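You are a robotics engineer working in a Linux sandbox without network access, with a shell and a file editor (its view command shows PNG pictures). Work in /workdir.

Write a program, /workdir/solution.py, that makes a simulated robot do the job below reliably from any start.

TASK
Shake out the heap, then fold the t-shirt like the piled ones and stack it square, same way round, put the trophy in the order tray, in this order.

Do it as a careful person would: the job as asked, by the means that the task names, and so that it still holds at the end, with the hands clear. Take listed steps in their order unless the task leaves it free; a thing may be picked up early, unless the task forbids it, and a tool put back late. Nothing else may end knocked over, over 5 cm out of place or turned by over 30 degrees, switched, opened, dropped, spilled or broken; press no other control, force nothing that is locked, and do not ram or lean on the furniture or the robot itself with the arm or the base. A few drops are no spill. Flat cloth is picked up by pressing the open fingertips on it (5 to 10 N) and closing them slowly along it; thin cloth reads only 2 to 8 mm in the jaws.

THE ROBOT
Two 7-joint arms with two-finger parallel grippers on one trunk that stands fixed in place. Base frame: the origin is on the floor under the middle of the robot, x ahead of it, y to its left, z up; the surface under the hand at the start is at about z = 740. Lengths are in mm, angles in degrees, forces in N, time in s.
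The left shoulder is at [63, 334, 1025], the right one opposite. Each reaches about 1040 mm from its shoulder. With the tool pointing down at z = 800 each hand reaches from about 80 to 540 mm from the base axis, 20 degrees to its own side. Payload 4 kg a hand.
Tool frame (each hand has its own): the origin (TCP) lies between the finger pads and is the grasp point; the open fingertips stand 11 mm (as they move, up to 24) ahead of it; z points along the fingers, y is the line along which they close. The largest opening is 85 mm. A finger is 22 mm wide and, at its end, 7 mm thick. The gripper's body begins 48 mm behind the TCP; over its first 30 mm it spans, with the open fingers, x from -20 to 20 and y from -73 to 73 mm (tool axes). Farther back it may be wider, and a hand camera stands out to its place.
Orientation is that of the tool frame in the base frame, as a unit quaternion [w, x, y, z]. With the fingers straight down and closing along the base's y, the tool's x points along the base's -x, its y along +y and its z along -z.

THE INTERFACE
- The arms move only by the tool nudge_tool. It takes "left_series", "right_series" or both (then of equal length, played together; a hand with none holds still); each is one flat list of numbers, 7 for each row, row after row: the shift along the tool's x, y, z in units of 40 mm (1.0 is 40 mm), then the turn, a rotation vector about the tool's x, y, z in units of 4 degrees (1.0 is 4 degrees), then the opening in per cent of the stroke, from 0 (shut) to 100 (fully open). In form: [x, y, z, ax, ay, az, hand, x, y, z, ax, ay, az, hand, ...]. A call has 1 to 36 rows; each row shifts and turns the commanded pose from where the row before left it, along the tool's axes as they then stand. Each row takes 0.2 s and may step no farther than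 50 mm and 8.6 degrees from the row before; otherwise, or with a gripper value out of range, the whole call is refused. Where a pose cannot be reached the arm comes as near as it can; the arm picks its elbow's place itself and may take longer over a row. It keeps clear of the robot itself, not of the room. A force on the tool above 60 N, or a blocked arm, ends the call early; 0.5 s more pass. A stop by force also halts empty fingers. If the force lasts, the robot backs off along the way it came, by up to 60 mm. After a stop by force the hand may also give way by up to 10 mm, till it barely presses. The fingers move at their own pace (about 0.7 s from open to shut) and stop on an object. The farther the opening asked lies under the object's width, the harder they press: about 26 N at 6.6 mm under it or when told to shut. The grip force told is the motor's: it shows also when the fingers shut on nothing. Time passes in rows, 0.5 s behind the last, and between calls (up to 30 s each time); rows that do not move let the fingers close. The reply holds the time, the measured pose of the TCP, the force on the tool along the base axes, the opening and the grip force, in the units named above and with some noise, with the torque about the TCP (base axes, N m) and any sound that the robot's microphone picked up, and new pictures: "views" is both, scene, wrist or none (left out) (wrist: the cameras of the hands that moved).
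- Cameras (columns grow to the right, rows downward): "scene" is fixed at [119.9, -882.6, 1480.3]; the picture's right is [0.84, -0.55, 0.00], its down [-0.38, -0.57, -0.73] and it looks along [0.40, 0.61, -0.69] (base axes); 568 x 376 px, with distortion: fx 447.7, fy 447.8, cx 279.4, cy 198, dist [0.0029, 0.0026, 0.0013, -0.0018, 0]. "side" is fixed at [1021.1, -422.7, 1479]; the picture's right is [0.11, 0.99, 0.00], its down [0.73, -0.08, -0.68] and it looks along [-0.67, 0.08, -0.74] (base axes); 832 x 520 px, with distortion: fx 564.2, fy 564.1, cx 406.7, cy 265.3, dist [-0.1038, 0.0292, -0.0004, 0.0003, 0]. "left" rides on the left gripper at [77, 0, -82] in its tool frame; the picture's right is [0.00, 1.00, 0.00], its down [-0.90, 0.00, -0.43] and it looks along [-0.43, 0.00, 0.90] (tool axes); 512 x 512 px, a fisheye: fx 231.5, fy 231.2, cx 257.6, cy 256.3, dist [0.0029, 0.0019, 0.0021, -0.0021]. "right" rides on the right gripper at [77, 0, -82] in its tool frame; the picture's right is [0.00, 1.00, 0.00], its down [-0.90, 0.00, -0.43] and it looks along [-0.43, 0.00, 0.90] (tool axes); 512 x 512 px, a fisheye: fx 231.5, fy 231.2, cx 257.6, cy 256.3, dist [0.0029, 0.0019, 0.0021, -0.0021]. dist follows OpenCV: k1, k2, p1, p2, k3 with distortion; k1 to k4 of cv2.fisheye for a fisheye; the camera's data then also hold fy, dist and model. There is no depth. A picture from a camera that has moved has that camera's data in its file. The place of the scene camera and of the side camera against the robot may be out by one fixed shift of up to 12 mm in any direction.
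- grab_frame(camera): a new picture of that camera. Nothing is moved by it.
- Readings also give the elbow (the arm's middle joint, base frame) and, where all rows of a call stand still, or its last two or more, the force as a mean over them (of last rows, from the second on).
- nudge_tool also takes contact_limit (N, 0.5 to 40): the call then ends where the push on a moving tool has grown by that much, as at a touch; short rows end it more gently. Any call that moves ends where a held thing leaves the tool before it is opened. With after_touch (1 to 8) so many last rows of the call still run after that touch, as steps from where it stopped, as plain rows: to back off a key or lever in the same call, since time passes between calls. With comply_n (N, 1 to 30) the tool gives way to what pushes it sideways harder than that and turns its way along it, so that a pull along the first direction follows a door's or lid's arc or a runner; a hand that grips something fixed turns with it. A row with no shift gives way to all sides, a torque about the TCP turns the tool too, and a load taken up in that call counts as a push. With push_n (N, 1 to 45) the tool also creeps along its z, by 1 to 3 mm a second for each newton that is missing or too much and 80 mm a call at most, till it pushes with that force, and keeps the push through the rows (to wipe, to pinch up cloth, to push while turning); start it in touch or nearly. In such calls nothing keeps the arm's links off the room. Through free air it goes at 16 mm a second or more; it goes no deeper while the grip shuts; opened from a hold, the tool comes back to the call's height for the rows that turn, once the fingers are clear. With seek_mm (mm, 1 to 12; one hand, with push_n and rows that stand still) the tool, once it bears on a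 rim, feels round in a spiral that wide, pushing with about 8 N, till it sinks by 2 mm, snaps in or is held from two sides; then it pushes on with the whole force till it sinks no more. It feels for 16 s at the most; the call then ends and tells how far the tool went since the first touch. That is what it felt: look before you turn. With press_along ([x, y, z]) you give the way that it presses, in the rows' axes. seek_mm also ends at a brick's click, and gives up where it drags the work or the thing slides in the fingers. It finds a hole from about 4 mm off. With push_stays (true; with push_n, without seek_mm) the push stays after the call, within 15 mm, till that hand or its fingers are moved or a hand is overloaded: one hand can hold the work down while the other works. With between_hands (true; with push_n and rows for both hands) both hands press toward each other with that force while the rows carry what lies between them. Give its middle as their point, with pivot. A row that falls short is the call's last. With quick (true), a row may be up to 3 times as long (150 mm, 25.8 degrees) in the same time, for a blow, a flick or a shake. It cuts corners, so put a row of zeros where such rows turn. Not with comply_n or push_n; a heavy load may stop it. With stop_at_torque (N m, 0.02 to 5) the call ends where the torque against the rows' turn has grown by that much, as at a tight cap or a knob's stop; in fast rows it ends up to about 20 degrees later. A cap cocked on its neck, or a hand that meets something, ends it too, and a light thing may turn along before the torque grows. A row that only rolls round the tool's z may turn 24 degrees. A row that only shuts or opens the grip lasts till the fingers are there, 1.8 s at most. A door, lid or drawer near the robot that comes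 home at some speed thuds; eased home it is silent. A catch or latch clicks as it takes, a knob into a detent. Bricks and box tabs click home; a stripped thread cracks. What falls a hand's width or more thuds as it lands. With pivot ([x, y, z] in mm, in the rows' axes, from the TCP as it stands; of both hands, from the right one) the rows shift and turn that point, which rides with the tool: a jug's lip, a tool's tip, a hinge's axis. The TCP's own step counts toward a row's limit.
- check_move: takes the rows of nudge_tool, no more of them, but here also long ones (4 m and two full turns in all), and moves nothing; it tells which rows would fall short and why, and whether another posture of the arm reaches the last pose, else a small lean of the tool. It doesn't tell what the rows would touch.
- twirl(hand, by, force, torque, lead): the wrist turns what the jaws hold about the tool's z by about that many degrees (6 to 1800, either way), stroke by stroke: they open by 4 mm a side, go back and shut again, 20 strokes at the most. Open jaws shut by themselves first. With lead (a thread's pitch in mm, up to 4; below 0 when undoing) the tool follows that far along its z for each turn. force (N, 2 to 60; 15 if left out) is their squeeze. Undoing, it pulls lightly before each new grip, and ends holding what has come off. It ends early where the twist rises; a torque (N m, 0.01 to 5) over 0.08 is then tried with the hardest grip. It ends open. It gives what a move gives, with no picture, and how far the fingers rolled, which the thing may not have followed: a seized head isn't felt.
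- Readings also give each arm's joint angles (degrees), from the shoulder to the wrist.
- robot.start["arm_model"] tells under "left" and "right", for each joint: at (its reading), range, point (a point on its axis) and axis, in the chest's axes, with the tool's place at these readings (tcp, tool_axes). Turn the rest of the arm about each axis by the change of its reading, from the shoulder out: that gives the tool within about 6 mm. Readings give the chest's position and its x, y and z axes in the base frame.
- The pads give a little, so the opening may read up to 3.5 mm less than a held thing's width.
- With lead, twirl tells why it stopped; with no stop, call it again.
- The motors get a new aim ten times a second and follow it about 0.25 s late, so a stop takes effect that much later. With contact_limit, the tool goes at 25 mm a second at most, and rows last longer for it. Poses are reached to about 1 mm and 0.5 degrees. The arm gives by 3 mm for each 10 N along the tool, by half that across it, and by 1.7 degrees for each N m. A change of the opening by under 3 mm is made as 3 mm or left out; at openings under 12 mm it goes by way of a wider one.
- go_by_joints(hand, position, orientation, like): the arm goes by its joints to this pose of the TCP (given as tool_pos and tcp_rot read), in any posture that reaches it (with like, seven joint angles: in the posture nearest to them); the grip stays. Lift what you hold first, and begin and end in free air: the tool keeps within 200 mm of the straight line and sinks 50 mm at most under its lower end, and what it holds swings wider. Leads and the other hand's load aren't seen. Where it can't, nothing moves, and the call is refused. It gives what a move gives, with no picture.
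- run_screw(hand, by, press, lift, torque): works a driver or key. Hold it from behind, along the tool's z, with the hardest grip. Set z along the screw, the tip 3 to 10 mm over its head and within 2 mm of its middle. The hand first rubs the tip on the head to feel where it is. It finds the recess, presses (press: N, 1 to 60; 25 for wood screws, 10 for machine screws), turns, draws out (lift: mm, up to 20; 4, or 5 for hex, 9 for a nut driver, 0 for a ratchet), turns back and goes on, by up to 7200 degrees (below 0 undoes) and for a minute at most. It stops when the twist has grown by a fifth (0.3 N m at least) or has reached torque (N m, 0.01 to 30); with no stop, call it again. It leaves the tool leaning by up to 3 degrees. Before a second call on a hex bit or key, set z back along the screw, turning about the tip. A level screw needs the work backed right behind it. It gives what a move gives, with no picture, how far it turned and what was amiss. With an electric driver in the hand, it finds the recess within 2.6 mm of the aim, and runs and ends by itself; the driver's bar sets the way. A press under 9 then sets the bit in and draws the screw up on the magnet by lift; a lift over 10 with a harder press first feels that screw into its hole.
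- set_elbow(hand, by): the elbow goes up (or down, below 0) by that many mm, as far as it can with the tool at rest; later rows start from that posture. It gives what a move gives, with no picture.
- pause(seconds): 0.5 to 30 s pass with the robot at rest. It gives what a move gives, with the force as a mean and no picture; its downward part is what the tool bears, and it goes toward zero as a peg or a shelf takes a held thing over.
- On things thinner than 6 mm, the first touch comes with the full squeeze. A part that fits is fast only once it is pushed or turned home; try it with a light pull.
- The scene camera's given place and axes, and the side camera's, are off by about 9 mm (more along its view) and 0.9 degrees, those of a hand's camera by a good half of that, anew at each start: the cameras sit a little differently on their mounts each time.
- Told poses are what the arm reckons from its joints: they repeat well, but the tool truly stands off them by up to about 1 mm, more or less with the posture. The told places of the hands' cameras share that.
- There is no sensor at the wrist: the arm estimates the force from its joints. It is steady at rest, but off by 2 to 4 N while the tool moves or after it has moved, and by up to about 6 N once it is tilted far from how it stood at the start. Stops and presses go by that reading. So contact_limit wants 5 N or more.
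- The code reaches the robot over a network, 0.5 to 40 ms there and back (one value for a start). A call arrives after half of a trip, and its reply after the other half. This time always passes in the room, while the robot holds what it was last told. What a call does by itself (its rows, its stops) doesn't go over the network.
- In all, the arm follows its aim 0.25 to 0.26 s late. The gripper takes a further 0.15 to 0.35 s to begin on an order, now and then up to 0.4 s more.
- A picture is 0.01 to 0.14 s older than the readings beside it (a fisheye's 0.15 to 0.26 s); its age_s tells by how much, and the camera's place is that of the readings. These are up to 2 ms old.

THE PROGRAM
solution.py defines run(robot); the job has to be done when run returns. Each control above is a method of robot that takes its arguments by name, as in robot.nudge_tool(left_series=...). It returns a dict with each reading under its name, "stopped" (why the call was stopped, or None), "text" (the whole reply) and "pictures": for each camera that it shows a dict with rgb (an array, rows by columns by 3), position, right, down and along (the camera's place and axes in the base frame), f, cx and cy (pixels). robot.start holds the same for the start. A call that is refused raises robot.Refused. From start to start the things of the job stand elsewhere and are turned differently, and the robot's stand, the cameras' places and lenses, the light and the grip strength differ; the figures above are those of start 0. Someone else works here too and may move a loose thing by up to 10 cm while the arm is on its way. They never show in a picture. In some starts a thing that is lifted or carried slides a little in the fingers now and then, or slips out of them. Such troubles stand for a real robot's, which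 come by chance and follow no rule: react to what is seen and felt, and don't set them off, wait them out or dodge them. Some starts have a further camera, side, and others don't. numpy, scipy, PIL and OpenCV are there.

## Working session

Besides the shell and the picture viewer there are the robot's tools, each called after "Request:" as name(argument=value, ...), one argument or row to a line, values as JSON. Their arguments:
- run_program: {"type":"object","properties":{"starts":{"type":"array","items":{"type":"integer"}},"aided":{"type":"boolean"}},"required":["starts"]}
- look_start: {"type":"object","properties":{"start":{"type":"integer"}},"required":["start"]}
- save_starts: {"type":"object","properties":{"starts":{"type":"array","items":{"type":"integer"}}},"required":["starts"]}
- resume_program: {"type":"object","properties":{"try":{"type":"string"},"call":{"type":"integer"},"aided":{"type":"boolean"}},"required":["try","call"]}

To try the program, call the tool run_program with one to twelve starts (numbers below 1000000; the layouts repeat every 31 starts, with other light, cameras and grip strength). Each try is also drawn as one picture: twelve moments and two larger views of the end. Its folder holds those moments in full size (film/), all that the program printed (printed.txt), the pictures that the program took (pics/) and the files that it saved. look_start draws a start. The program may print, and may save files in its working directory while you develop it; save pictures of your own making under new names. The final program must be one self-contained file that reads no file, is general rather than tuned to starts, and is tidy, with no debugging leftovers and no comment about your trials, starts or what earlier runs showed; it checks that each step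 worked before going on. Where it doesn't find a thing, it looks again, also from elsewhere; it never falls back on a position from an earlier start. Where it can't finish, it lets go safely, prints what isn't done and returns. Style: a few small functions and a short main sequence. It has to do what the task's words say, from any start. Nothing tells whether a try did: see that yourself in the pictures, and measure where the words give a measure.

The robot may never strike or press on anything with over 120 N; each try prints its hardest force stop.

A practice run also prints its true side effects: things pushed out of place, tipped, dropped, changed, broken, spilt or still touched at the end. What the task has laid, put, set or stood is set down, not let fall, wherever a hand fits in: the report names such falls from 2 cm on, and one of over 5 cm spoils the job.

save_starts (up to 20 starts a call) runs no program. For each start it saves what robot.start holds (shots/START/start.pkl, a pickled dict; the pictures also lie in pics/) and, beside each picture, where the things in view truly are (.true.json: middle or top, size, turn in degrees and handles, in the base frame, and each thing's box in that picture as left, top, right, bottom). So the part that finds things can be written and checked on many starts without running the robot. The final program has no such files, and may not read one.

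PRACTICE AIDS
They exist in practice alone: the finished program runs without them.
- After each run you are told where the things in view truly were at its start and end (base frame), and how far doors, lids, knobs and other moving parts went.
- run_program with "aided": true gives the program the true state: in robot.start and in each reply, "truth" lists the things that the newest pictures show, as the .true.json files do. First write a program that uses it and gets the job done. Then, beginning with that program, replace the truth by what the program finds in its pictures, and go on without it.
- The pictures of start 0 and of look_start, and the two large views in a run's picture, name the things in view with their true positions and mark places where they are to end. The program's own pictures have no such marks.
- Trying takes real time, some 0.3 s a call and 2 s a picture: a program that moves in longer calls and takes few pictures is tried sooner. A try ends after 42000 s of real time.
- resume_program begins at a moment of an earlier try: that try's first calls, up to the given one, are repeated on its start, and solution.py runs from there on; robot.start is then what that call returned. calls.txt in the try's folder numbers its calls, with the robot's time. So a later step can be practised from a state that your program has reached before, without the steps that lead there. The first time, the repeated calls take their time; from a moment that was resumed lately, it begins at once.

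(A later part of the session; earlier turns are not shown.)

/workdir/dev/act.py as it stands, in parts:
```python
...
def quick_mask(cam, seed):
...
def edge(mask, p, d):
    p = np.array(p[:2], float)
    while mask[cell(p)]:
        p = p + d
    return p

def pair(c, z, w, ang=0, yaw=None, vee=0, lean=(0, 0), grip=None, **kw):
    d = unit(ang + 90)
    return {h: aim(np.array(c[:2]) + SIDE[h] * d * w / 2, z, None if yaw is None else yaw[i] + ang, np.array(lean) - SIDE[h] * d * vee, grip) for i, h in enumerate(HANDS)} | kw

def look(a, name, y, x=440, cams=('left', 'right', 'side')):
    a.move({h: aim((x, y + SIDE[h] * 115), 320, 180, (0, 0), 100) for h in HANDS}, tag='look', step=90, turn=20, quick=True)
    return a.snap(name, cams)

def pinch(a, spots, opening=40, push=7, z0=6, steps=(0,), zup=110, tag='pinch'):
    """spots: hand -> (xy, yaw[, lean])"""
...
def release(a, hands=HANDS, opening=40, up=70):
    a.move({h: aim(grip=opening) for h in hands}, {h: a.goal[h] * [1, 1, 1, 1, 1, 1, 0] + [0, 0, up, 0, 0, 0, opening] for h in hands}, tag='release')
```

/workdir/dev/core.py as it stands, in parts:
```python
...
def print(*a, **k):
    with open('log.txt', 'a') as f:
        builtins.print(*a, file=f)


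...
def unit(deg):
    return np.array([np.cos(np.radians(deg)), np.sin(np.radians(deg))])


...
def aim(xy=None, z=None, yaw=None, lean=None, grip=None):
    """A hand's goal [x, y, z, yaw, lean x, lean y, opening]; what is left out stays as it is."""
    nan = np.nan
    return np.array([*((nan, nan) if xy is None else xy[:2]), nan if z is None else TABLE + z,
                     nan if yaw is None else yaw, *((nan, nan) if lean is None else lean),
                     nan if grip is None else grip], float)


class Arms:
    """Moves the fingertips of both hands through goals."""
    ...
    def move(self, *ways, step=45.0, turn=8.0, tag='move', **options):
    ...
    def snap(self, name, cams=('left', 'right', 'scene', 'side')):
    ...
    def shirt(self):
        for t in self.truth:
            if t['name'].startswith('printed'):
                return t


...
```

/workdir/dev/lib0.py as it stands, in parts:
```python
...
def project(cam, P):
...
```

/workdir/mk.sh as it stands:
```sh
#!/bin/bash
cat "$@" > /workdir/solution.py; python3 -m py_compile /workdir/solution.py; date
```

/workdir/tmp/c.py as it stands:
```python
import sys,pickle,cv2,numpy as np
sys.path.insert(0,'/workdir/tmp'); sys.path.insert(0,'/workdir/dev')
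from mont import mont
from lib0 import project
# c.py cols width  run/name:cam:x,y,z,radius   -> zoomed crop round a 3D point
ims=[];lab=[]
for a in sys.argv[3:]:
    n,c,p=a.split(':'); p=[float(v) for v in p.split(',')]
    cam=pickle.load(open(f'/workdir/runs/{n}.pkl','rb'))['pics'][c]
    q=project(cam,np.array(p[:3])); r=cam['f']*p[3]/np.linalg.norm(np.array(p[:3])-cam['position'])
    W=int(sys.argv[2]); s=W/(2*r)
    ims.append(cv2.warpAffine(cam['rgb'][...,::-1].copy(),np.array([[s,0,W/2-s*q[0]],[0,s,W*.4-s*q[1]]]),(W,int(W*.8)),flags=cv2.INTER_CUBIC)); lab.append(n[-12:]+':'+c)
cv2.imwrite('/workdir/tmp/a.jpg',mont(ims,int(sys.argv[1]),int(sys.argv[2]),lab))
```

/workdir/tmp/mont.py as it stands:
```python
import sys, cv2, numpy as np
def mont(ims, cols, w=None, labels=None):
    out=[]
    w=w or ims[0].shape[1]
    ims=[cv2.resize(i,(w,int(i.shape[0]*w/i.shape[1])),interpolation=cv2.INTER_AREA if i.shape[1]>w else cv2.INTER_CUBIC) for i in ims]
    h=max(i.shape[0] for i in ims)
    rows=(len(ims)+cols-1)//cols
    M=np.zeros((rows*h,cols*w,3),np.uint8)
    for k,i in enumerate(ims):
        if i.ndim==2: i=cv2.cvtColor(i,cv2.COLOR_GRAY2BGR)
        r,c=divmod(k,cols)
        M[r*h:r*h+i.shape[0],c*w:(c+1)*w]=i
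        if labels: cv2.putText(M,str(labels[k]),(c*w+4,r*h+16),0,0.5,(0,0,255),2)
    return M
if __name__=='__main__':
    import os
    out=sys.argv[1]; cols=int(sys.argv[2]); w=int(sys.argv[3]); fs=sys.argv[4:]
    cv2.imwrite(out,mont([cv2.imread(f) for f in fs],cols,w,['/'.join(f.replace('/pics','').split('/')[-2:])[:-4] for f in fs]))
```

View /workdir/tmp/a.jpg

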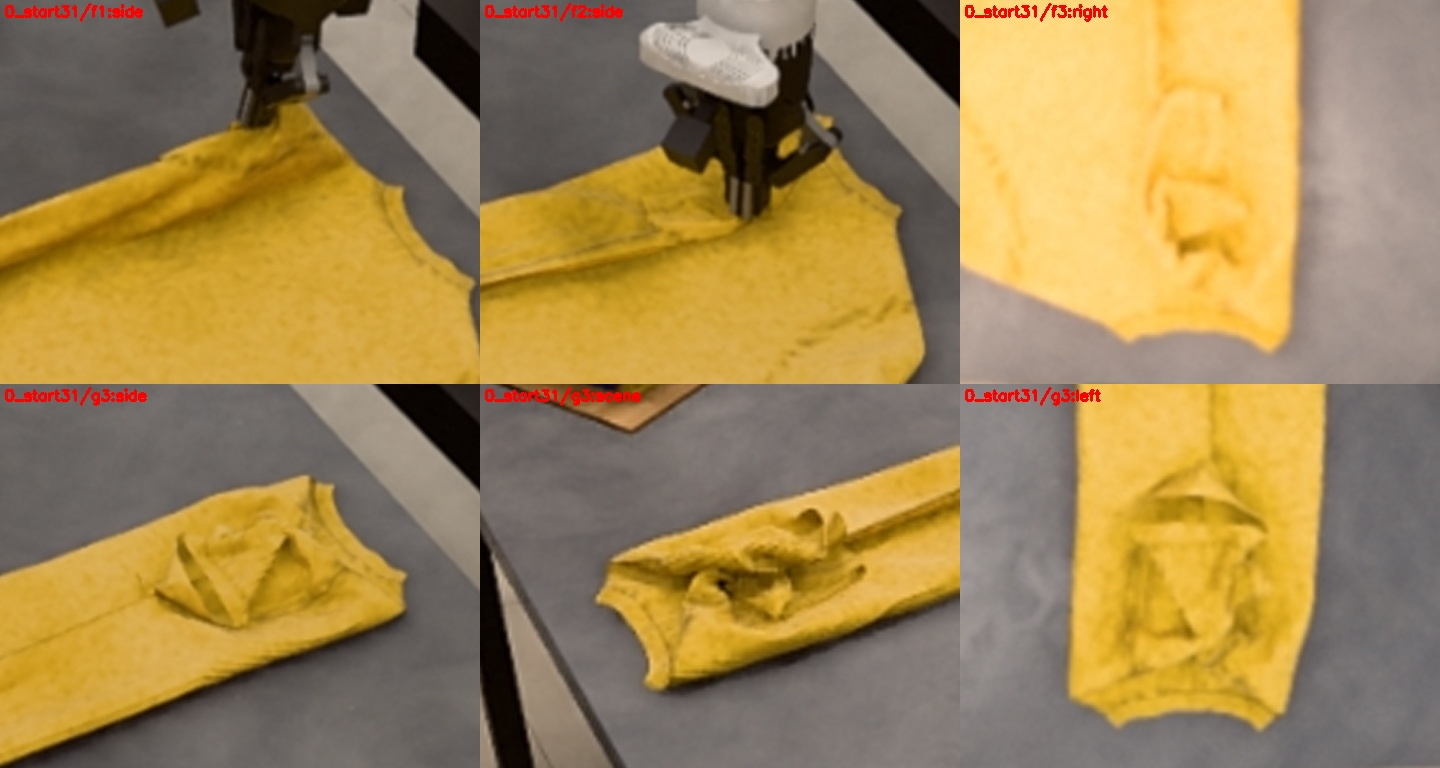

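```bash
cd /workdir; cat > dev/e6.py <<'E'

def side_fold(a, O, ang, side, sleeve, hem, name, z_end=14, k=0.7, f=92):
    u, v = unit(ang), unit(ang + 90) * side
    near, far = ('right', 'left') if side > 0 else ('left', 'right')
    pts = {near: sleeve, far: hem}
    at = {h: O + p[0] * u + p[1] * v for h, p in pts.items()}
    lean = 25 * unit(-50) if side < 0 else np.zeros(2)
    spots = {near: (at[near], 180 + 45 * side, lean), far: (at[far], 180, np.zeros(2))}
    a.move({near: aim(at[near] - 100 * v, 110, spots[near][1], lean, 40), far: aim(at[far], 110, 180, (0, 0), 40)}, step=90, turn=20, quick=True)
    pinch(a, spots, zup=45, opening=33)
    ways = []
    for t in np.linspace(0, 1, 7)[1:]:
        w = {}
        for h, p in pts.items():
            r = p[1] - 13 - f
            w[h] = aim(O + p[0] * u + (p[1] - r + r * np.cos(np.pi * t)) * v, 6 + (z_end - 6) * t + k * r * np.sin(np.pi * t), 180 + (spots[h][1] - 180) * (1 - 1.7 * t), spots[h][2] * (1 - t))
        ways.append(w)
    a.move(*ways, step=30, tag='fold')
    release(a, opening=30)

def drape(a, O, ang, pile, pang):
    u, v = unit(ang), unit(ang + 90)
    w = 140
    pinch(a, {'left': (O + 30 * u + w / 2 * v, 270 + ang, -8 * v), 'right': (O + 30 * u - w / 2 * v, 90 + ang, 8 * v)}, z0=14)
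    L, top, sh = 395, 48, 78
    P = lambda s, z, **k: pair(pile + s * unit(pang), top + z, w, pang, (270, 90), 8, **k)
    a.move(pair(O + 70 * u, 110, w, ang, vee=8), pair(O + 200 * u, 290, w, ang, vee=8), pair(O + 330 * u, 465, w, ang, vee=8), tag='lift', step=35)
    a.snap('h1', ('side', 'scene', 'left'))
    a.move(P(sh + 20, L + 20), tag='over', step=30)
    a.snap('h2', ('side', 'scene', 'left'))
    a.move(P(sh - 55, L - 15), P(sh - 240, 200), tag='lower', step=30)
    a.snap('h3', ('side', 'scene', 'left'))
    a.move(*[P(-105 + 176 * np.cos(t), 25 + 165 * np.sin(t)) for t in np.radians([90, 70, 50, 30, 15, 3])], tag='over', step=30)
    a.snap('h4', ('side', 'scene', 'left'))
    release(a, opening=30)

def run(robot):
    a = Arms(robot)
    O, ang = np.array([308.0, -198.0]), 0
    side_fold(a, O, ang, -1, (105, 192), (418, 154), 'f')
    look(a, 'f3', -198, cams=('left', 'right', 'side', 'scene'))
    side_fold(a, O + [0, -10], ang, 1, (110, 194), (418, 152), 'g', z_end=18)
    look(a, 'g3', -198, cams=('left', 'right', 'side', 'scene'))
    t = a.shirt()
    drape(a, np.array(t['neck'][:2]) - [14, 0], 0, np.array([479.0, 208.0]), 29)
    a.move({'left': aim((430, 200), 300, 180, (0, 0), 100), 'right': aim((430, -100), 300, 180, (0, 0), 100)}, step=90, turn=20, quick=True)
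    a.snap('i')
E
./mk.sh dev/core.py dev/act.py dev/e6.py
```

```text
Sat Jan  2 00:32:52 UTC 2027
```

Request:
resume_program(
  try="008_start31",
  call=22,
  aided=true,
)

```text
start 31: the program ran to its end; ended at 103 s after 47 calls; force stops 0; side effects: none; picture: runs/011_start31/film.png
truly, at the start (base frame, mm): printed yellow t-shirt middle [513.0, -181.0, 772.0], its own corners (two of the hem, then the upper outer ends) [[434.0, -185.0, 741.0], [506.0, -176.0, 741.0], [562.0, -279.0, 741.0], [458.0, -104.0, 741.0]], the middle of its top edge [597.0, -203.0, 745.0], 21% lying open; trophy middle [333.0, -581.0, 785.0], turned -84.0 degrees; order tray top [598.0, -602.0, 744.0], turned -64.0 degrees; order tray middle [598.0, -602.0, 755.0], turned -64.0 degrees; folded yellow t-shirt middle [479.0, 208.0, 777.0], turned -61.0 degrees; folded yellow t-shirt middle [491.0, 202.0, 756.0], turned -64.0 degrees; shirt board middle [486.0, 208.0, 743.0], turned -62.0 degrees
truly, at the end (base frame, mm): printed yellow t-shirt middle [492.0, 207.0, 803.0], its own corners (two of the hem, then the upper outer ends) [[575.0, 282.0, 781.0], [619.0, 189.0, 771.0], [516.0, 147.0, 797.0], [444.0, 236.0, 806.0]], the middle of its top edge [564.0, 270.0, 806.0], 26% lying open; trophy middle [333.0, -581.0, 785.0], turned -84.0 degrees; order tray top [598.0, -602.0, 744.0], turned -64.0 degrees; folded yellow t-shirt middle [479.0, 208.0, 777.0], turned -61.0 degrees; folded yellow t-shirt middle [491.0, 202.0, 756.0], turned -64.0 degrees; shirt board middle [486.0, 208.0, 743.0], turned -62.0 degrees
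```

```bash
cd /workdir; R=011_start31; sed -E 's/J\[[^]]*\]//g; s/\{.centre.*top_z/top_z/; s/\.0\b//g' runs/$R/log.txt | cut -c1-200 | tail -18; python3 tmp/c.py 4 420 $R/g3:left:520,-200,750,290 $R/h1:side:630,-200,1000,330 $R/h2:scene:560,260,980,330 $R/h3:side:450,200,880,250 $R/h4:side:479,208,800,220 $R/i:side:479,208,800,200 $R/i:scene:479,208,800,200 $R/i:left:479,208,800,200
```

```text
[fold] t=71.5 real=324  | l [726,-148,14] F[0,-2,1] w2.3 g33  | r [415,-193,13] F[2,0,0] w2.3 g34 
[release] t=72.8 real=359  | l [726,-150,87] F[-1,-2,2] w25.1 g0  | r [418,-192,88] F[0,1,-2] w25.1 g0 
[look] t=75.1 real=371  | l [440,-83,320] F[0,0,0] w85.1 g0  | r [440,-313,320] F[1,0,-1] w85.1 g0 
[snap g3] top_z': 781, 'own_corners': [[745, -171, 762], [742, -236, 756], [415, -257, 770], [435, -167, 755]], 'lies_open': 0.5, 'neck': [322, -201, 742]}
[pinch over] t=77.8 real=378  | l [338,-132,111] F[-1,-2,1] w34 g0  | r [339,-271,110] F[1,0,-1] w34 g0 
[pinch down] t=79.3 real=397  | l [337,-130,14] F[0,-1,0] w34 g0  | r [338,-271,13] F[1,0,1] w34 g0 
[pinch shut] t=82.6 real=493  | l [338,-133,6] F[-2,0,7] w2 g34  | r [339,-270,6] F[0,0,7] w1.3 g34 
[lift] t=87.5 real=609  | l [637,-132,463] F[0,-1,-1] w2 g34  | r [637,-271,463] F[-1,0,-1] w1.3 g34 
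[snap h1] top_z': 1216, 'own_corners': [[655, -201, 803], [665, -267, 789], [667, -314, 1073], [657, -168, 1093]], 'lies_open': 0.09, 'neck': [613, -185, 1199]}
[over] t=92 real=703  | l [530,317,464] F[0,-1,1] w2 g34  | r [601,194,465] F[0,0,-1] w1.3 g34 
[snap h2] top_z': 1214, 'own_corners': [[579, 285, 796], [619, 196, 786], [662, 197, 1079], [560, 301, 1086]], 'lies_open': 0.1, 'neck': [537, 254, 1201]}
[lower] t=95.8 real=815  | l [304,190,247] F[0,0,-1] w2 g34  | r [371,68,248] F[0,0,-1] w1.3 g34 
[snap h3] top_z': 995, 'own_corners': [[574, 282, 780], [620, 189, 771], [446, 92, 874], [367, 185, 880]], 'lies_open': 0.38, 'neck': [298, 124, 973]}
[over] t=99.3 real=917  | l [506,304,81] F[1,0,2] w2 g34  | r [574,182,80] F[0,0,0] w1.3 g34 
[snap h4] top_z': 850, 'own_corners': [[574, 282, 783], [619, 189, 771], [516, 148, 797], [445, 236, 806]], 'lies_open': 0.26, 'neck': [527, 249, 833]}
[release] t=100.6 real=958  | l [507,304,152] F[1,0,1] w26.1 g0  | r [575,181,152] F[0,1,0] w25.1 g0 
[move] t=102.7 real=987  | l [430,200,300] F[1,0,0] w85.1 g0  | r [430,-100,300] F[1,0,-1] w85.1 g0 
[snap i] top_z': 837, 'own_corners': [[575, 282, 781], [619, 189, 771], [516, 147, 797], [444, 236, 806]], 'lies_open': 0.26, 'neck': [564, 270, 806]}
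```

View /workdir/tmp/a.jpg

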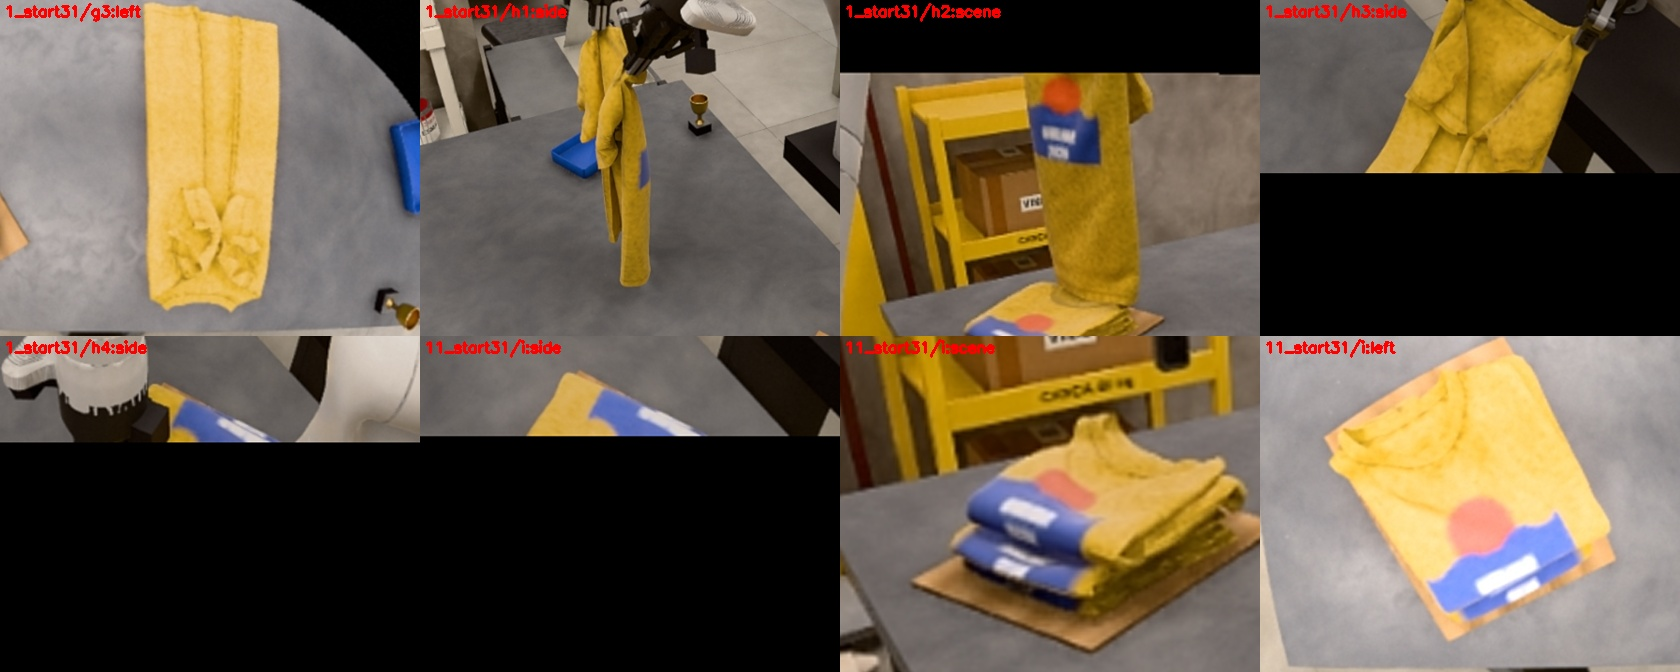

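```bash
cd /workdir; R=011_start31; python3 tmp/c.py 3 560 $R/i:scene:479,208,800,170 $R/i:left:479,208,800,190 $R/i:right:479,208,800,180 $R/h3:scene:450,200,850,230 $R/h4:scene:479,208,800,170 $R/h1:scene:630,-200,980,300
```

```text
(no output)
```

View /workdir/tmp/a.jpg

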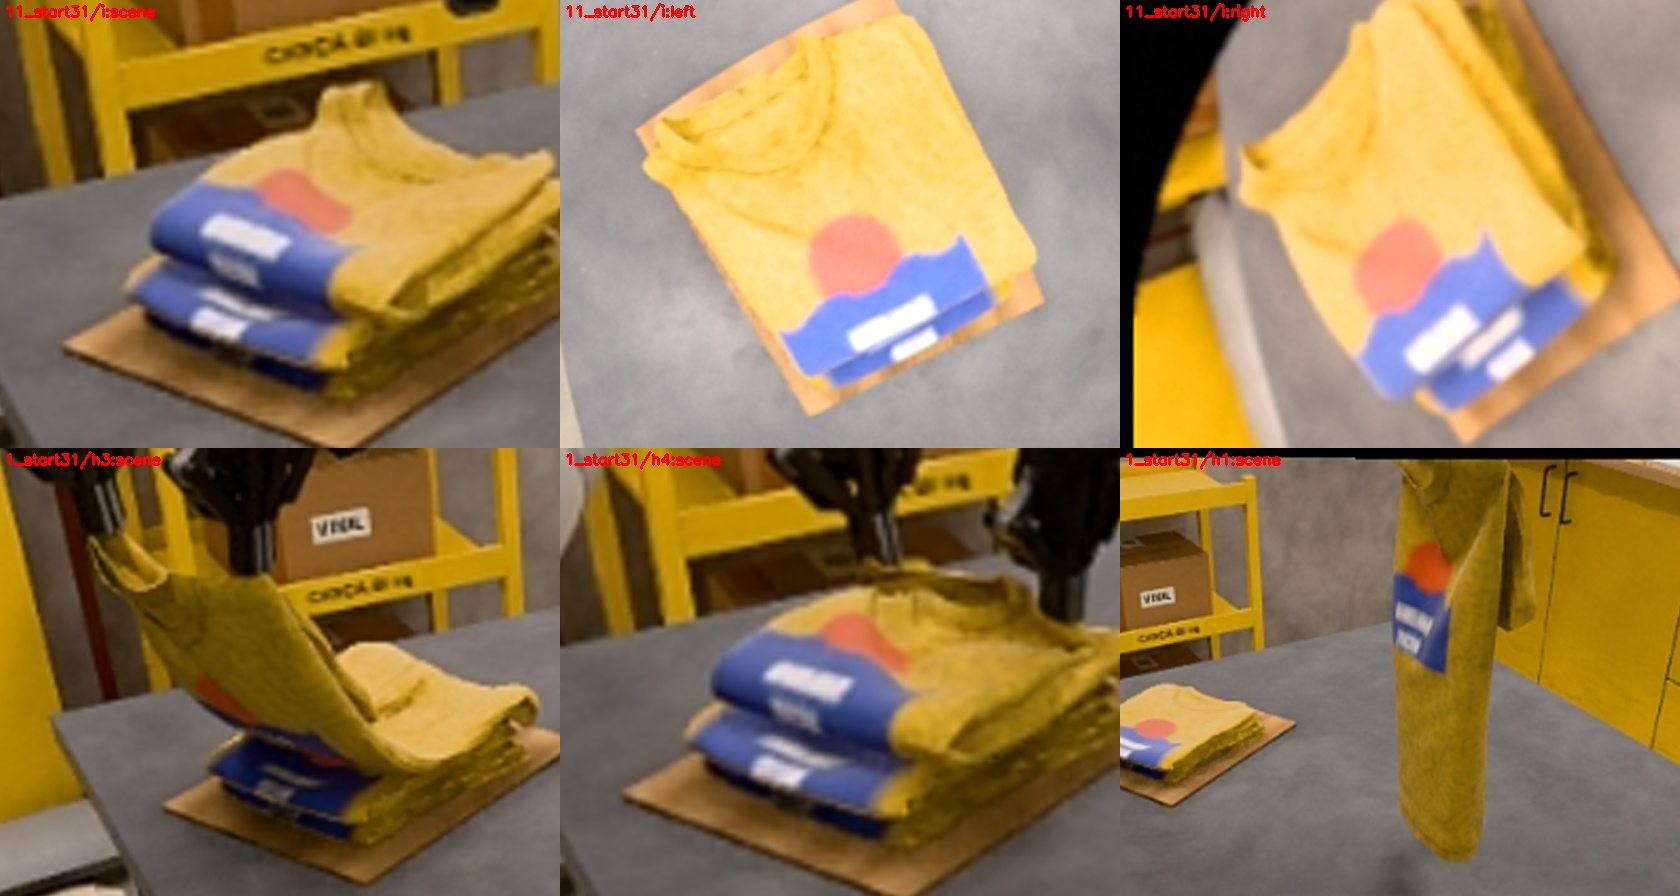

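```bash
cd /workdir; awk '{printf "%s:%s:%s ", $1,$2,substr($4,1,1)}' runs/011_start31/calls.txt; echo; python3 tmp/v.py 011_start31 1 700 g3:Tleft:270,790,-340,-60,0.5 ; python3 -c "
import cv2; im=cv2.imread('tmp/a.jpg'); cv2.imwrite('tmp/a.jpg',cv2.resize(cv2.rotate(im,cv2.ROTATE_90_COUNTERCLOCKWISE),None,fx=.8,fy=.8))"
```

```text
1:2.8:n 2:4.2:n 3:5.5:n 4:11.8:n 5:14.3:n 6:15.8:n 7:20.3:n 8:21.4:n 9:23.5:n 10:23.5:g 11:23.5:g 12:23.5:g 13:25.8:n 14:27.1:n 15:33.4:n 16:36.4:n 17:37.9:n 18:37.9:g 19:37.9:g 20:42.4:n 21:43.5:n 22:46.1:n 23:48.6:n 24:49.7:n 25:50.8:n 26:52.9:n 27:55.9:n 28:57.8:n 29:60.4:n 30:60.4:g 31:60.4:g 32:60.4:g 33:60.4:g 34:62.8:n 35:65.4:n 36:66.5:n 37:68.6:n 38:71.5:n 39:72.8:n 40:75.1:n 41:75.1:g 42:75.1:g 43:75.1:g 44:75.1:g 45:77.8:n 46:79.3:n 47:82.6:n 48:87.5:n 49:87.5:g 50:87.5:g 51:87.5:g 52:92.0:n 53:92.0:g 54:92.0:g 55:92.0:g 56:95.8:n 57:95.8:g 58:95.8:g 59:95.8:g 60:99.3:n 61:99.3:g 62:99.3:g 63:99.3:g 64:100.6:n 65:102.7:n 66:102.7:g 67:102.7:g 68:102.7:g 69:102.7:g 
```

View /workdir/tmp/a.jpg

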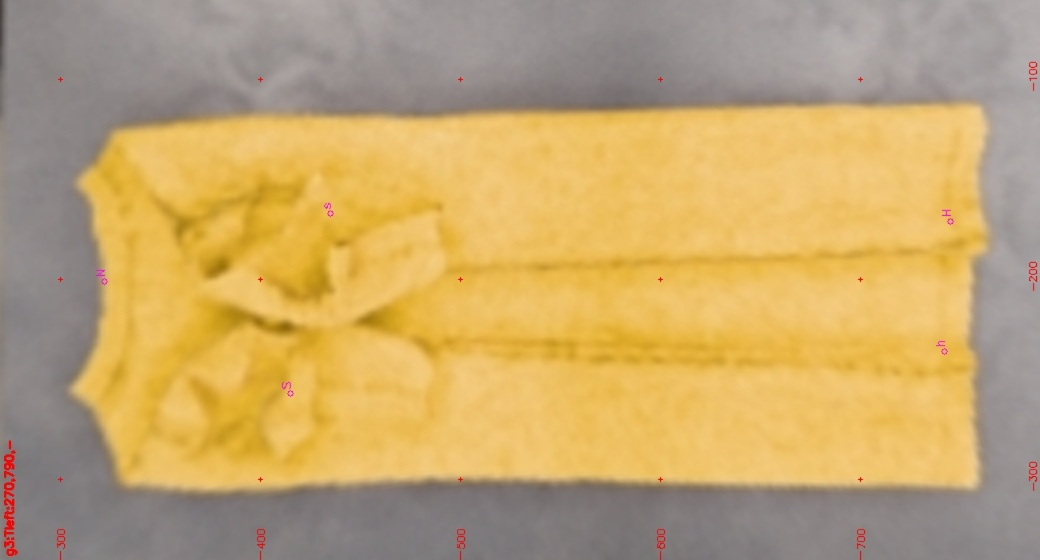

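```bash
cd /workdir; cat >> dev/act.py <<'E'

def claim():
    import os
    for k in range(100):
        try:
            os.mkdir(f'/workdir/tmp/claim/{k}')
            return k
        except FileExistsError:
            pass
E
cat > dev/e7.py <<'E'

def end_pinch(a, c, w, ang=0, z0=14, opening=48, push=8):
    v = unit(ang + 90)
    pinch(a, {'left': (c + w / 2 * v, 270 + ang, -8 * v), 'right': (c - w / 2 * v, 90 + ang, 8 * v)}, z0=z0, opening=opening, push=push)

def finish(a):
    a.move({'left': aim((430, 200), 300, 180, (0, 0), 100), 'right': aim((430, -100), 300, 180, (0, 0), 100)}, step=90, turn=20, quick=True)
    a.snap('i', ('left', 'right', 'scene'))

def run(robot):
    a = Arms(robot); var = claim(); print('variant', var)
    O, ang, u = np.array([307.0, -208.0]), 0, unit(0)
    pile, pang, top = np.array([479.0, 208.0]), 29, 48
    w = 154
    P = lambda s, z, **k: pair(pile + s * unit(pang), top + z, w, pang, (270, 90), 8, **k)
    T = lambda s, z, **k: pair(O + s * u, z, w, ang, (270, 90), 8, **k)
    if var == 0:
        end_pinch(a, O + 36 * u, w)
        L = 392
        a.move(T(70, 110), T(200, 290), T(300, 465), tag='lift', step=40)
        a.snap('h1', ('side', 'scene', 'left', 'right'))
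        a.move(P(65, L + 22), tag='over', step=40)
        a.snap('h2', ('scene',))
        a.move(P(-30, L - 25), tag='touch', step=30)
        a.snap('h2b', ('scene',))
        a.move(P(-200, 205), tag='lower', step=30)
        a.snap('h3', ('scene',))
        a.move(*[P(-112 + 176 * np.cos(t), 22 + 165 * np.sin(t)) for t in np.radians([100, 75, 50, 30, 15, 3])], tag='over', step=30)
        a.snap('h4', ('scene',))
        a.move(P(62, 31, grip=45), P(95, 36), P(110, 90), tag='release', step=25)
    else:
        if var == 1:
            end_pinch(a, O + 430 * u, w, opening=40)
            a.move(*[T(225 + 190 * np.cos(t), 8 + 150 * np.sin(t) + 25 * t / np.pi) for t in np.radians([20, 45, 70, 95, 120, 145, 165, 178])], tag='cross', step=35)
            release(a)
            look(a, 'h1', -208, cams=('left', 'side'))
            c = O + 215 * u
        else:
            end_pinch(a, O + 36 * u, w)
            a.move(*[T(215 - 178 * np.cos(t), 8 + 150 * np.sin(t) + 25 * t / np.pi) for t in np.radians([20, 45, 70, 95, 120, 145, 165, 178])], tag='cross', step=35)
            release(a)
            look(a, 'h1', -208, cams=('left', 'side'))
            c = O + 228 * u
        m = quick_mask(pickle.load(open('h1.pkl', 'rb'))['pics']['left'], c)
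        d = 1 if var == 1 else -1
        e = edge(m, c - d * 60 * u, d * u)
        print('fold edge', e)
        w = 130
        end_pinch(a, e - d * 14 * u, w, z0=30, opening=65, push=10)
        s0 = (e - O) @ u
        a.move(T(s0 - d * 50, 110), T(s0 - d * 130, 290), tag='lift', step=35)
        a.snap('h2', ('side', 'scene'))
        a.move(P(110, 230), tag='over', step=40)
        a.snap('h2b', ('scene',))
        a.move(P(50, 165), P(-40, 75), tag='lower', step=25)
        a.snap('h3', ('scene',))
        a.move(P(-92, 18), tag='lower', step=25)
        a.move(P(-92, 18, grip=60), P(-120, 30), P(-130, 90), tag='release', step=25)
    finish(a)
E
./mk.sh dev/core.py dev/act.py dev/e7.py; rm -rf tmp/claim; mkdir tmp/claim
```

```text
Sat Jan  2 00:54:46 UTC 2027
```

Request:
resume_program(
  try="011_start31",
  call=40,
  aided=true,
)

```text
start 31: the program ran to its end; ended at 102 s after 21 calls; force stops 0; side effects: none; picture: runs/012_start31/film.png
truly, at the start (base frame, mm): printed yellow t-shirt middle [513.0, -181.0, 772.0], its own corners (two of the hem, then the upper outer ends) [[434.0, -185.0, 741.0], [506.0, -176.0, 741.0], [562.0, -279.0, 741.0], [458.0, -104.0, 741.0]], the middle of its top edge [597.0, -203.0, 745.0], 21% lying open; trophy middle [333.0, -581.0, 785.0], turned -84.0 degrees; order tray top [598.0, -602.0, 744.0], turned -64.0 degrees; order tray middle [598.0, -602.0, 755.0], turned -64.0 degrees; folded yellow t-shirt middle [479.0, 208.0, 777.0], turned -61.0 degrees; folded yellow t-shirt middle [491.0, 202.0, 756.0], turned -64.0 degrees; shirt board middle [486.0, 208.0, 743.0], turned -62.0 degrees
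truly, at the end (base frame, mm): printed yellow t-shirt middle [449.0, 205.0, 800.0], its own corners (two of the hem, then the upper outer ends) [[505.0, 278.0, 797.0], [536.0, 207.0, 800.0], [512.0, 168.0, 796.0], [417.0, 268.0, 804.0]], the middle of its top edge [550.0, 256.0, 789.0], 29% lying open; trophy middle [333.0, -581.0, 785.0], turned -84.0 degrees; order tray top [598.0, -602.0, 744.0], turned -64.0 degrees; folded yellow t-shirt middle [479.0, 208.0, 777.0], turned -61.0 degrees; folded yellow t-shirt middle [491.0, 202.0, 756.0], turned -64.0 degrees; shirt board middle [486.0, 208.0, 743.0], turned -62.0 degrees
```

Request:
resume_program(
  try="011_start31",
  call=40,
  aided=true,
)

```text
start 31: the program ran to its end; ended at 114 s after 24 calls; force stops 0; side effects: none; picture: runs/013_start31/film.png
truly, at the start (base frame, mm): printed yellow t-shirt middle [513.0, -181.0, 772.0], its own corners (two of the hem, then the upper outer ends) [[434.0, -185.0, 741.0], [506.0, -176.0, 741.0], [562.0, -279.0, 741.0], [458.0, -104.0, 741.0]], the middle of its top edge [597.0, -203.0, 745.0], 21% lying open; trophy middle [333.0, -581.0, 785.0], turned -84.0 degrees; order tray top [598.0, -602.0, 744.0], turned -64.0 degrees; order tray middle [598.0, -602.0, 755.0], turned -64.0 degrees; folded yellow t-shirt middle [479.0, 208.0, 777.0], turned -61.0 degrees; folded yellow t-shirt middle [491.0, 202.0, 756.0], turned -64.0 degrees; shirt board middle [486.0, 208.0, 743.0], turned -62.0 degrees
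truly, at the end (base frame, mm): printed yellow t-shirt middle [464.0, 202.0, 803.0], its own corners (two of the hem, then the upper outer ends) [[495.0, 302.0, 790.0], [549.0, 189.0, 789.0], [506.0, 159.0, 803.0], [468.0, 254.0, 800.0]], the middle of its top edge [578.0, 242.0, 789.0], 28% lying open; trophy middle [333.0, -581.0, 785.0], turned -84.0 degrees; order tray top [598.0, -602.0, 744.0], turned -64.0 degrees; folded yellow t-shirt middle [479.0, 208.0, 777.0], turned -61.0 degrees; folded yellow t-shirt middle [491.0, 202.0, 756.0], turned -64.0 degrees; shirt board middle [486.0, 208.0, 743.0], turned -62.0 degrees
```

Request:
resume_program(
  try="011_start31",
  call=40,
  aided=true,
)

```text
start 31: the program ran to its end; ended at 111 s after 24 calls; force stops 0; side effects: none; picture: runs/014_start31/film.png
truly, at the start (base frame, mm): printed yellow t-shirt middle [513.0, -181.0, 772.0], its own corners (two of the hem, then the upper outer ends) [[434.0, -185.0, 741.0], [506.0, -176.0, 741.0], [562.0, -279.0, 741.0], [458.0, -104.0, 741.0]], the middle of its top edge [597.0, -203.0, 745.0], 21% lying open; trophy middle [333.0, -581.0, 785.0], turned -84.0 degrees; order tray top [598.0, -602.0, 744.0], turned -64.0 degrees; order tray middle [598.0, -602.0, 755.0], turned -64.0 degrees; folded yellow t-shirt middle [479.0, 208.0, 777.0], turned -61.0 degrees; folded yellow t-shirt middle [491.0, 202.0, 756.0], turned -64.0 degrees; shirt board middle [486.0, 208.0, 743.0], turned -62.0 degrees
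truly, at the end (base frame, mm): printed yellow t-shirt middle [463.0, 203.0, 801.0], its own corners (two of the hem, then the upper outer ends) [[544.0, 291.0, 795.0], [576.0, 213.0, 799.0], [529.0, 162.0, 796.0], [450.0, 244.0, 797.0]], the middle of its top edge [545.0, 258.0, 796.0], 27% lying open; trophy middle [333.0, -581.0, 785.0], turned -84.0 degrees; order tray top [598.0, -602.0, 744.0], turned -64.0 degrees; folded yellow t-shirt middle [479.0, 208.0, 777.0], turned -61.0 degrees; folded yellow t-shirt middle [491.0, 202.0, 756.0], turned -64.0 degrees; shirt board middle [486.0, 208.0, 743.0], turned -62.0 degrees
```

```bash
cd /workdir; ls -la --time-style=full-iso tmp/claim; for R in runs/01[234]_start31; do echo $R; sed -E 's/J\[[^]]*\]//g; s/\{.centre.*top_z/top_z/; s/\.0\b//g; s/F\[[^]]*\]//g' $R/log.txt | grep -vE "pinch (over|down)" | cut -c1-170; done
```

```text
total 20
drwxr-xr-x 5 agent agent 4096 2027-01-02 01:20:26.847853607 +0000 .
drwxr-xr-x 3 agent agent 4096 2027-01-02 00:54:46.767722563 +0000 ..
drwxr-xr-x 2 agent agent 4096 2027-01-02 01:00:40.243739462 +0000 0
drwxr-xr-x 2 agent agent 4096 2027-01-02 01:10:44.350417340 +0000 1
drwxr-xr-x 2 agent agent 4096 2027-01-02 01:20:26.847853607 +0000 2
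runs/012_start31
variant 0
[pinch shut] t=82.4 real=104  | l [344,-134,5]  w2 g35  | r [344,-283,6]  w2 g34 
[lift] t=86.1 real=199  | l [607,-131,460]  w2 g34  | r [608,-284,462]  w1.7 g33 
[snap h1] top_z': 1219, 'own_corners': [[646, -197, 801], [639, -211, 796], [644, -294, 1084], [642, -149, 1078]], 'lies_open': 0.1, 'neck': [589, -199, 1200]}
[over] t=89.9 real=300  | l [497,306,462]  w2 g34  | r [574,171,461]  w1.7 g34 
[snap h2] top_z': 1215, 'own_corners': [[544, 276, 795], [563, 235, 793], [610, 173, 1086], [514, 317, 1068]], 'lies_open': 0.08, 'neck': [521, 239, 1200]}
[touch] t=91.9 real=352  | l [416,260,415]  w2 g34  | r [490,126,415]  w1.7 g34 
[snap h2b] top_z': 1172, 'own_corners': [[525, 264, 804], [538, 209, 801], [522, 125, 1035], [436, 276, 1022]], 'lies_open': 0.15, 'neck': [438, 193, 1154]}
[lower] t=94.9 real=418  | l [266,179,253]  w2 g34  | r [341,45,252]  w1.7 g34 
[snap h3] top_z': 1008, 'own_corners': [[506, 280, 804], [537, 207, 801], [385, 50, 872], [301, 208, 866]], 'lies_open': 0.36, 'neck': [283, 111, 986]}
[over] t=98.6 real=502  | l [496,308,78]  w2 g33  | r [572,173,79]  w1.7 g34 
[snap h4] top_z': 842, 'own_corners': [[506, 279, 797], [536, 207, 800], [512, 168, 796], [418, 268, 804]], 'lies_open': 0.26, 'neck': [525, 243, 826]}
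[release] t=100.5 real=543  | l [539,328,138]  w38 g0  | r [613,193,137]  w38.9 g0 
[move] t=102.4 real=546  | l [429,199,300]  w84.8 g0  | r [428,-101,299]  w84.8 g0 
[snap i] top_z': 824, 'own_corners': [[505, 278, 797], [536, 207, 800], [512, 168, 796], [417, 268, 804]], 'lies_open': 0.29, 'neck': [550, 256, 789]}
runs/013_start31
variant 1
[pinch shut] t=82.6 real=68  | l [741,-135,8]  w2 g34  | r [737,-284,5]  w3.3 g34 
[cross] t=87.1 real=153  | l [341,-131,33]  w2 g33  | r [342,-285,34]  w3.3 g34 
[release] t=88.2 real=171  | l [342,-130,109]  w34 g0  | r [342,-284,109]  w34 g0 
[look] t=90.2 real=176  | l [441,-93,320]  w85.1 g0  | r [441,-323,320]  w85.1 g0 
[snap h1] top_z': 776, 'own_corners': [[313, -156, 742], [313, -238, 742], [420, -257, 760], [444, -167, 753]], 'lies_open': 0.28, 'neck': [330, -199, 742]}
fold edge [ 523. -208.]
[pinch shut] t=97.2 real=268  | l [510,-149,10]  w7.3 g14  | r [509,-270,13]  w6.9 g20 
[lift] t=100.5 real=338  | l [394,-142,283]  w6.3 g12  | r [393,-271,286]  w6.9 g20 
[snap h2] top_z': 1039, 'own_corners': [[385, -129, 834], [373, -257, 838], [376, -260, 925], [388, -160, 909]], 'lies_open': 0.09, 'neck': [409, -212, 814]}
[over] t=104.7 real=415  | l [542,319,280]  w6.3 g11  | r [605,205,278]  w6.3 g18 
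[snap h2b] top_z': 1034, 'own_corners': [[529, 329, 830], [589, 219, 829], [592, 213, 915], [547, 305, 903]], 'lies_open': 0.1, 'neck': [595, 274, 808]}
[lower] t=108 real=476  | l [412,246,123]  w6.3 g11  | r [476,131,121]  w6.3 g19 
[snap h3] top_z': 877, 'own_corners': [[497, 302, 792], [551, 194, 789], [514, 167, 810], [473, 259, 801]], 'lies_open': 0.23, 'neck': [589, 258, 772]}
[lower] t=109.3 real=507  | l [367,220,67]  w6.3 g11  | r [431,107,68]  w6.3 g18 
[release] t=111 real=532  | l [334,202,138]  w51.2 g0  | r [397,88,137]  w51.5 g0 
[move] t=113.9 real=535  | l [430,200,300]  w85.1 g0  | r [430,-99,299]  w85.1 g0 
[snap i] top_z': 826, 'own_corners': [[495, 302, 790], [549, 189, 789], [506, 159, 803], [468, 254, 800]], 'lies_open': 0.28, 'neck': [578, 242, 789]}
runs/014_start31
variant 2
[pinch shut] t=82.2 real=49  | l [344,-132,6]  w3.6 g34  | r [344,-283,7]  w2 g33 
[cross] t=87.3 real=134  | l [699,-131,35]  w3.6 g33  | r [700,-285,33]  w2 g33 
[release] t=88.5 real=153  | l [700,-131,108]  w34.3 g0  | r [699,-284,108]  w34 g0 
[look] t=90.6 real=164  | l [439,-93,320]  w85.1 g0  | r [439,-326,320]  w85.1 g0 
[snap h1] top_z': 786, 'own_corners': [[738, -171, 755], [733, -236, 753], [663, -279, 749], [624, -146, 749]], 'lies_open': 0.26, 'neck': [742, -197, 749]}
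fold edge [ 554. -208.]
[pinch shut] t=97 real=233  | l [568,-146,12]  w5.3 g34  | r [568,-269,10]  w5.6 g34 
[lift] t=99.6 real=281  | l [682,-144,283]  w5 g34  | r [684,-272,285]  w5.6 g34 
[snap h2] top_z': 1044, 'own_corners': [[679, -196, 812], [680, -254, 820], [686, -284, 902], [681, -161, 936]], 'lies_open': 0.11, 'neck': [734, -199, 852]}
[over] t=102.8 real=338  | l [542,318,278]  w5 g33  | r [608,206,278]  w5.6 g33 
[snap h2b] top_z': 1035, 'own_corners': [[552, 294, 802], [599, 233, 814], [612, 203, 892], [542, 307, 925]], 'lies_open': 0.1, 'neck': [597, 285, 840]}
[lower] t=105.5 real=387  | l [412,245,124]  w5 g34  | r [475,131,123]  w5.6 g34 
[snap h3] top_z': 882, 'own_corners': [[544, 291, 791], [579, 212, 793], [532, 164, 796], [459, 244, 796]], 'lies_open': 0.22, 'neck': [559, 260, 789]}
[lower] t=106.9 real=419  | l [367,219,67]  w5 g34  | r [431,107,67]  w5.6 g33 
[release] t=108.7 real=443  | l [334,202,137]  w50.8 g0  | r [396,88,137]  w51.2 g0 
[move] t=110.7 real=445  | l [430,201,301]  w84.8 g0  | r [429,-99,301]  w85.1 g0 
[snap i] top_z': 825, 'own_corners': [[544, 291, 795], [576, 213, 799], [529, 162, 796], [450, 244, 797]], 'lies_open': 0.27, 'neck': [545, 258, 796]}
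```

```bash
cd /workdir; cat > tmp/fin.py <<'E'
import sys,pickle,cv2,numpy as np
sys.path.insert(0,'/workdir/tmp'); sys.path.insert(0,'/workdir/dev')
from lib0 import project
def pileview(cam,c,ang,z,W=420,R=175):
    u=np.array([np.cos(np.radians(ang)),np.sin(np.radians(ang))]); v=np.array([-u[1],u[0]])
    s,t=np.meshgrid(np.linspace(R,-R,W),np.linspace(R,-R,W),indexing='ij')
    P=np.concatenate([np.array(c[:2])+s[...,None]*u+t[...,None]*v,np.full((W,W,1),z)],-1)
    uv=project(cam,P).astype(np.float32)
    im=cv2.remap(cam['rgb'][...,::-1].copy(),uv[...,0],uv[...,1],cv2.INTER_CUBIC)
    k=W/2/R
    for g,col in((0,(0,0,255)),(25,(0,160,0)),(-25,(0,160,0))):
        cv2.rectangle(im,(int(W/2-(94.5+g)*k),int(W/2-(114.5+g)*k)),(int(W/2+(94.5+g)*k),int(W/2+(114.5+g)*k)),col,1)
    return im
def zoom(cam,p,r,W=420,H=None):
    H=H or W
    q=project(cam,np.array(p,float)); r=cam['f']*r/np.linalg.norm(np.array(p)-cam['position']); s=W/(2*r)
    return cv2.warpAffine(cam['rgb'][...,::-1].copy(),np.array([[s,0,W/2-s*q[0]],[0,s,H/2-s*q[1]]]),(W,H),flags=cv2.INTER_CUBIC)
E
python3 - <<'E'
import sys; sys.path.insert(0,'/workdir/tmp')
from fin import *; from mont import mont
ims=[]
for r in (12,13,14):
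    P=pickle.load(open(f'/workdir/runs/0{r}_start31/i.pkl','rb'))['pics']; h=pickle.load(open(f'/workdir/runs/0{r}_start31/h1.pkl','rb'))['pics']
    ims+=[pileview(P['left'],(479,208),29,810),zoom(P['scene'],(479,208,800),170),zoom(P['right'],(479,208,800),180),zoom(h['side'],(607,-208,1000),260) if r==12 else zoom(h['side'],(420 if r==13 else 640,-208,760),170)]
cv2.imwrite('/workdir/tmp/a.jpg',mont(ims,4,400))
E
```

```text
(no output)
```

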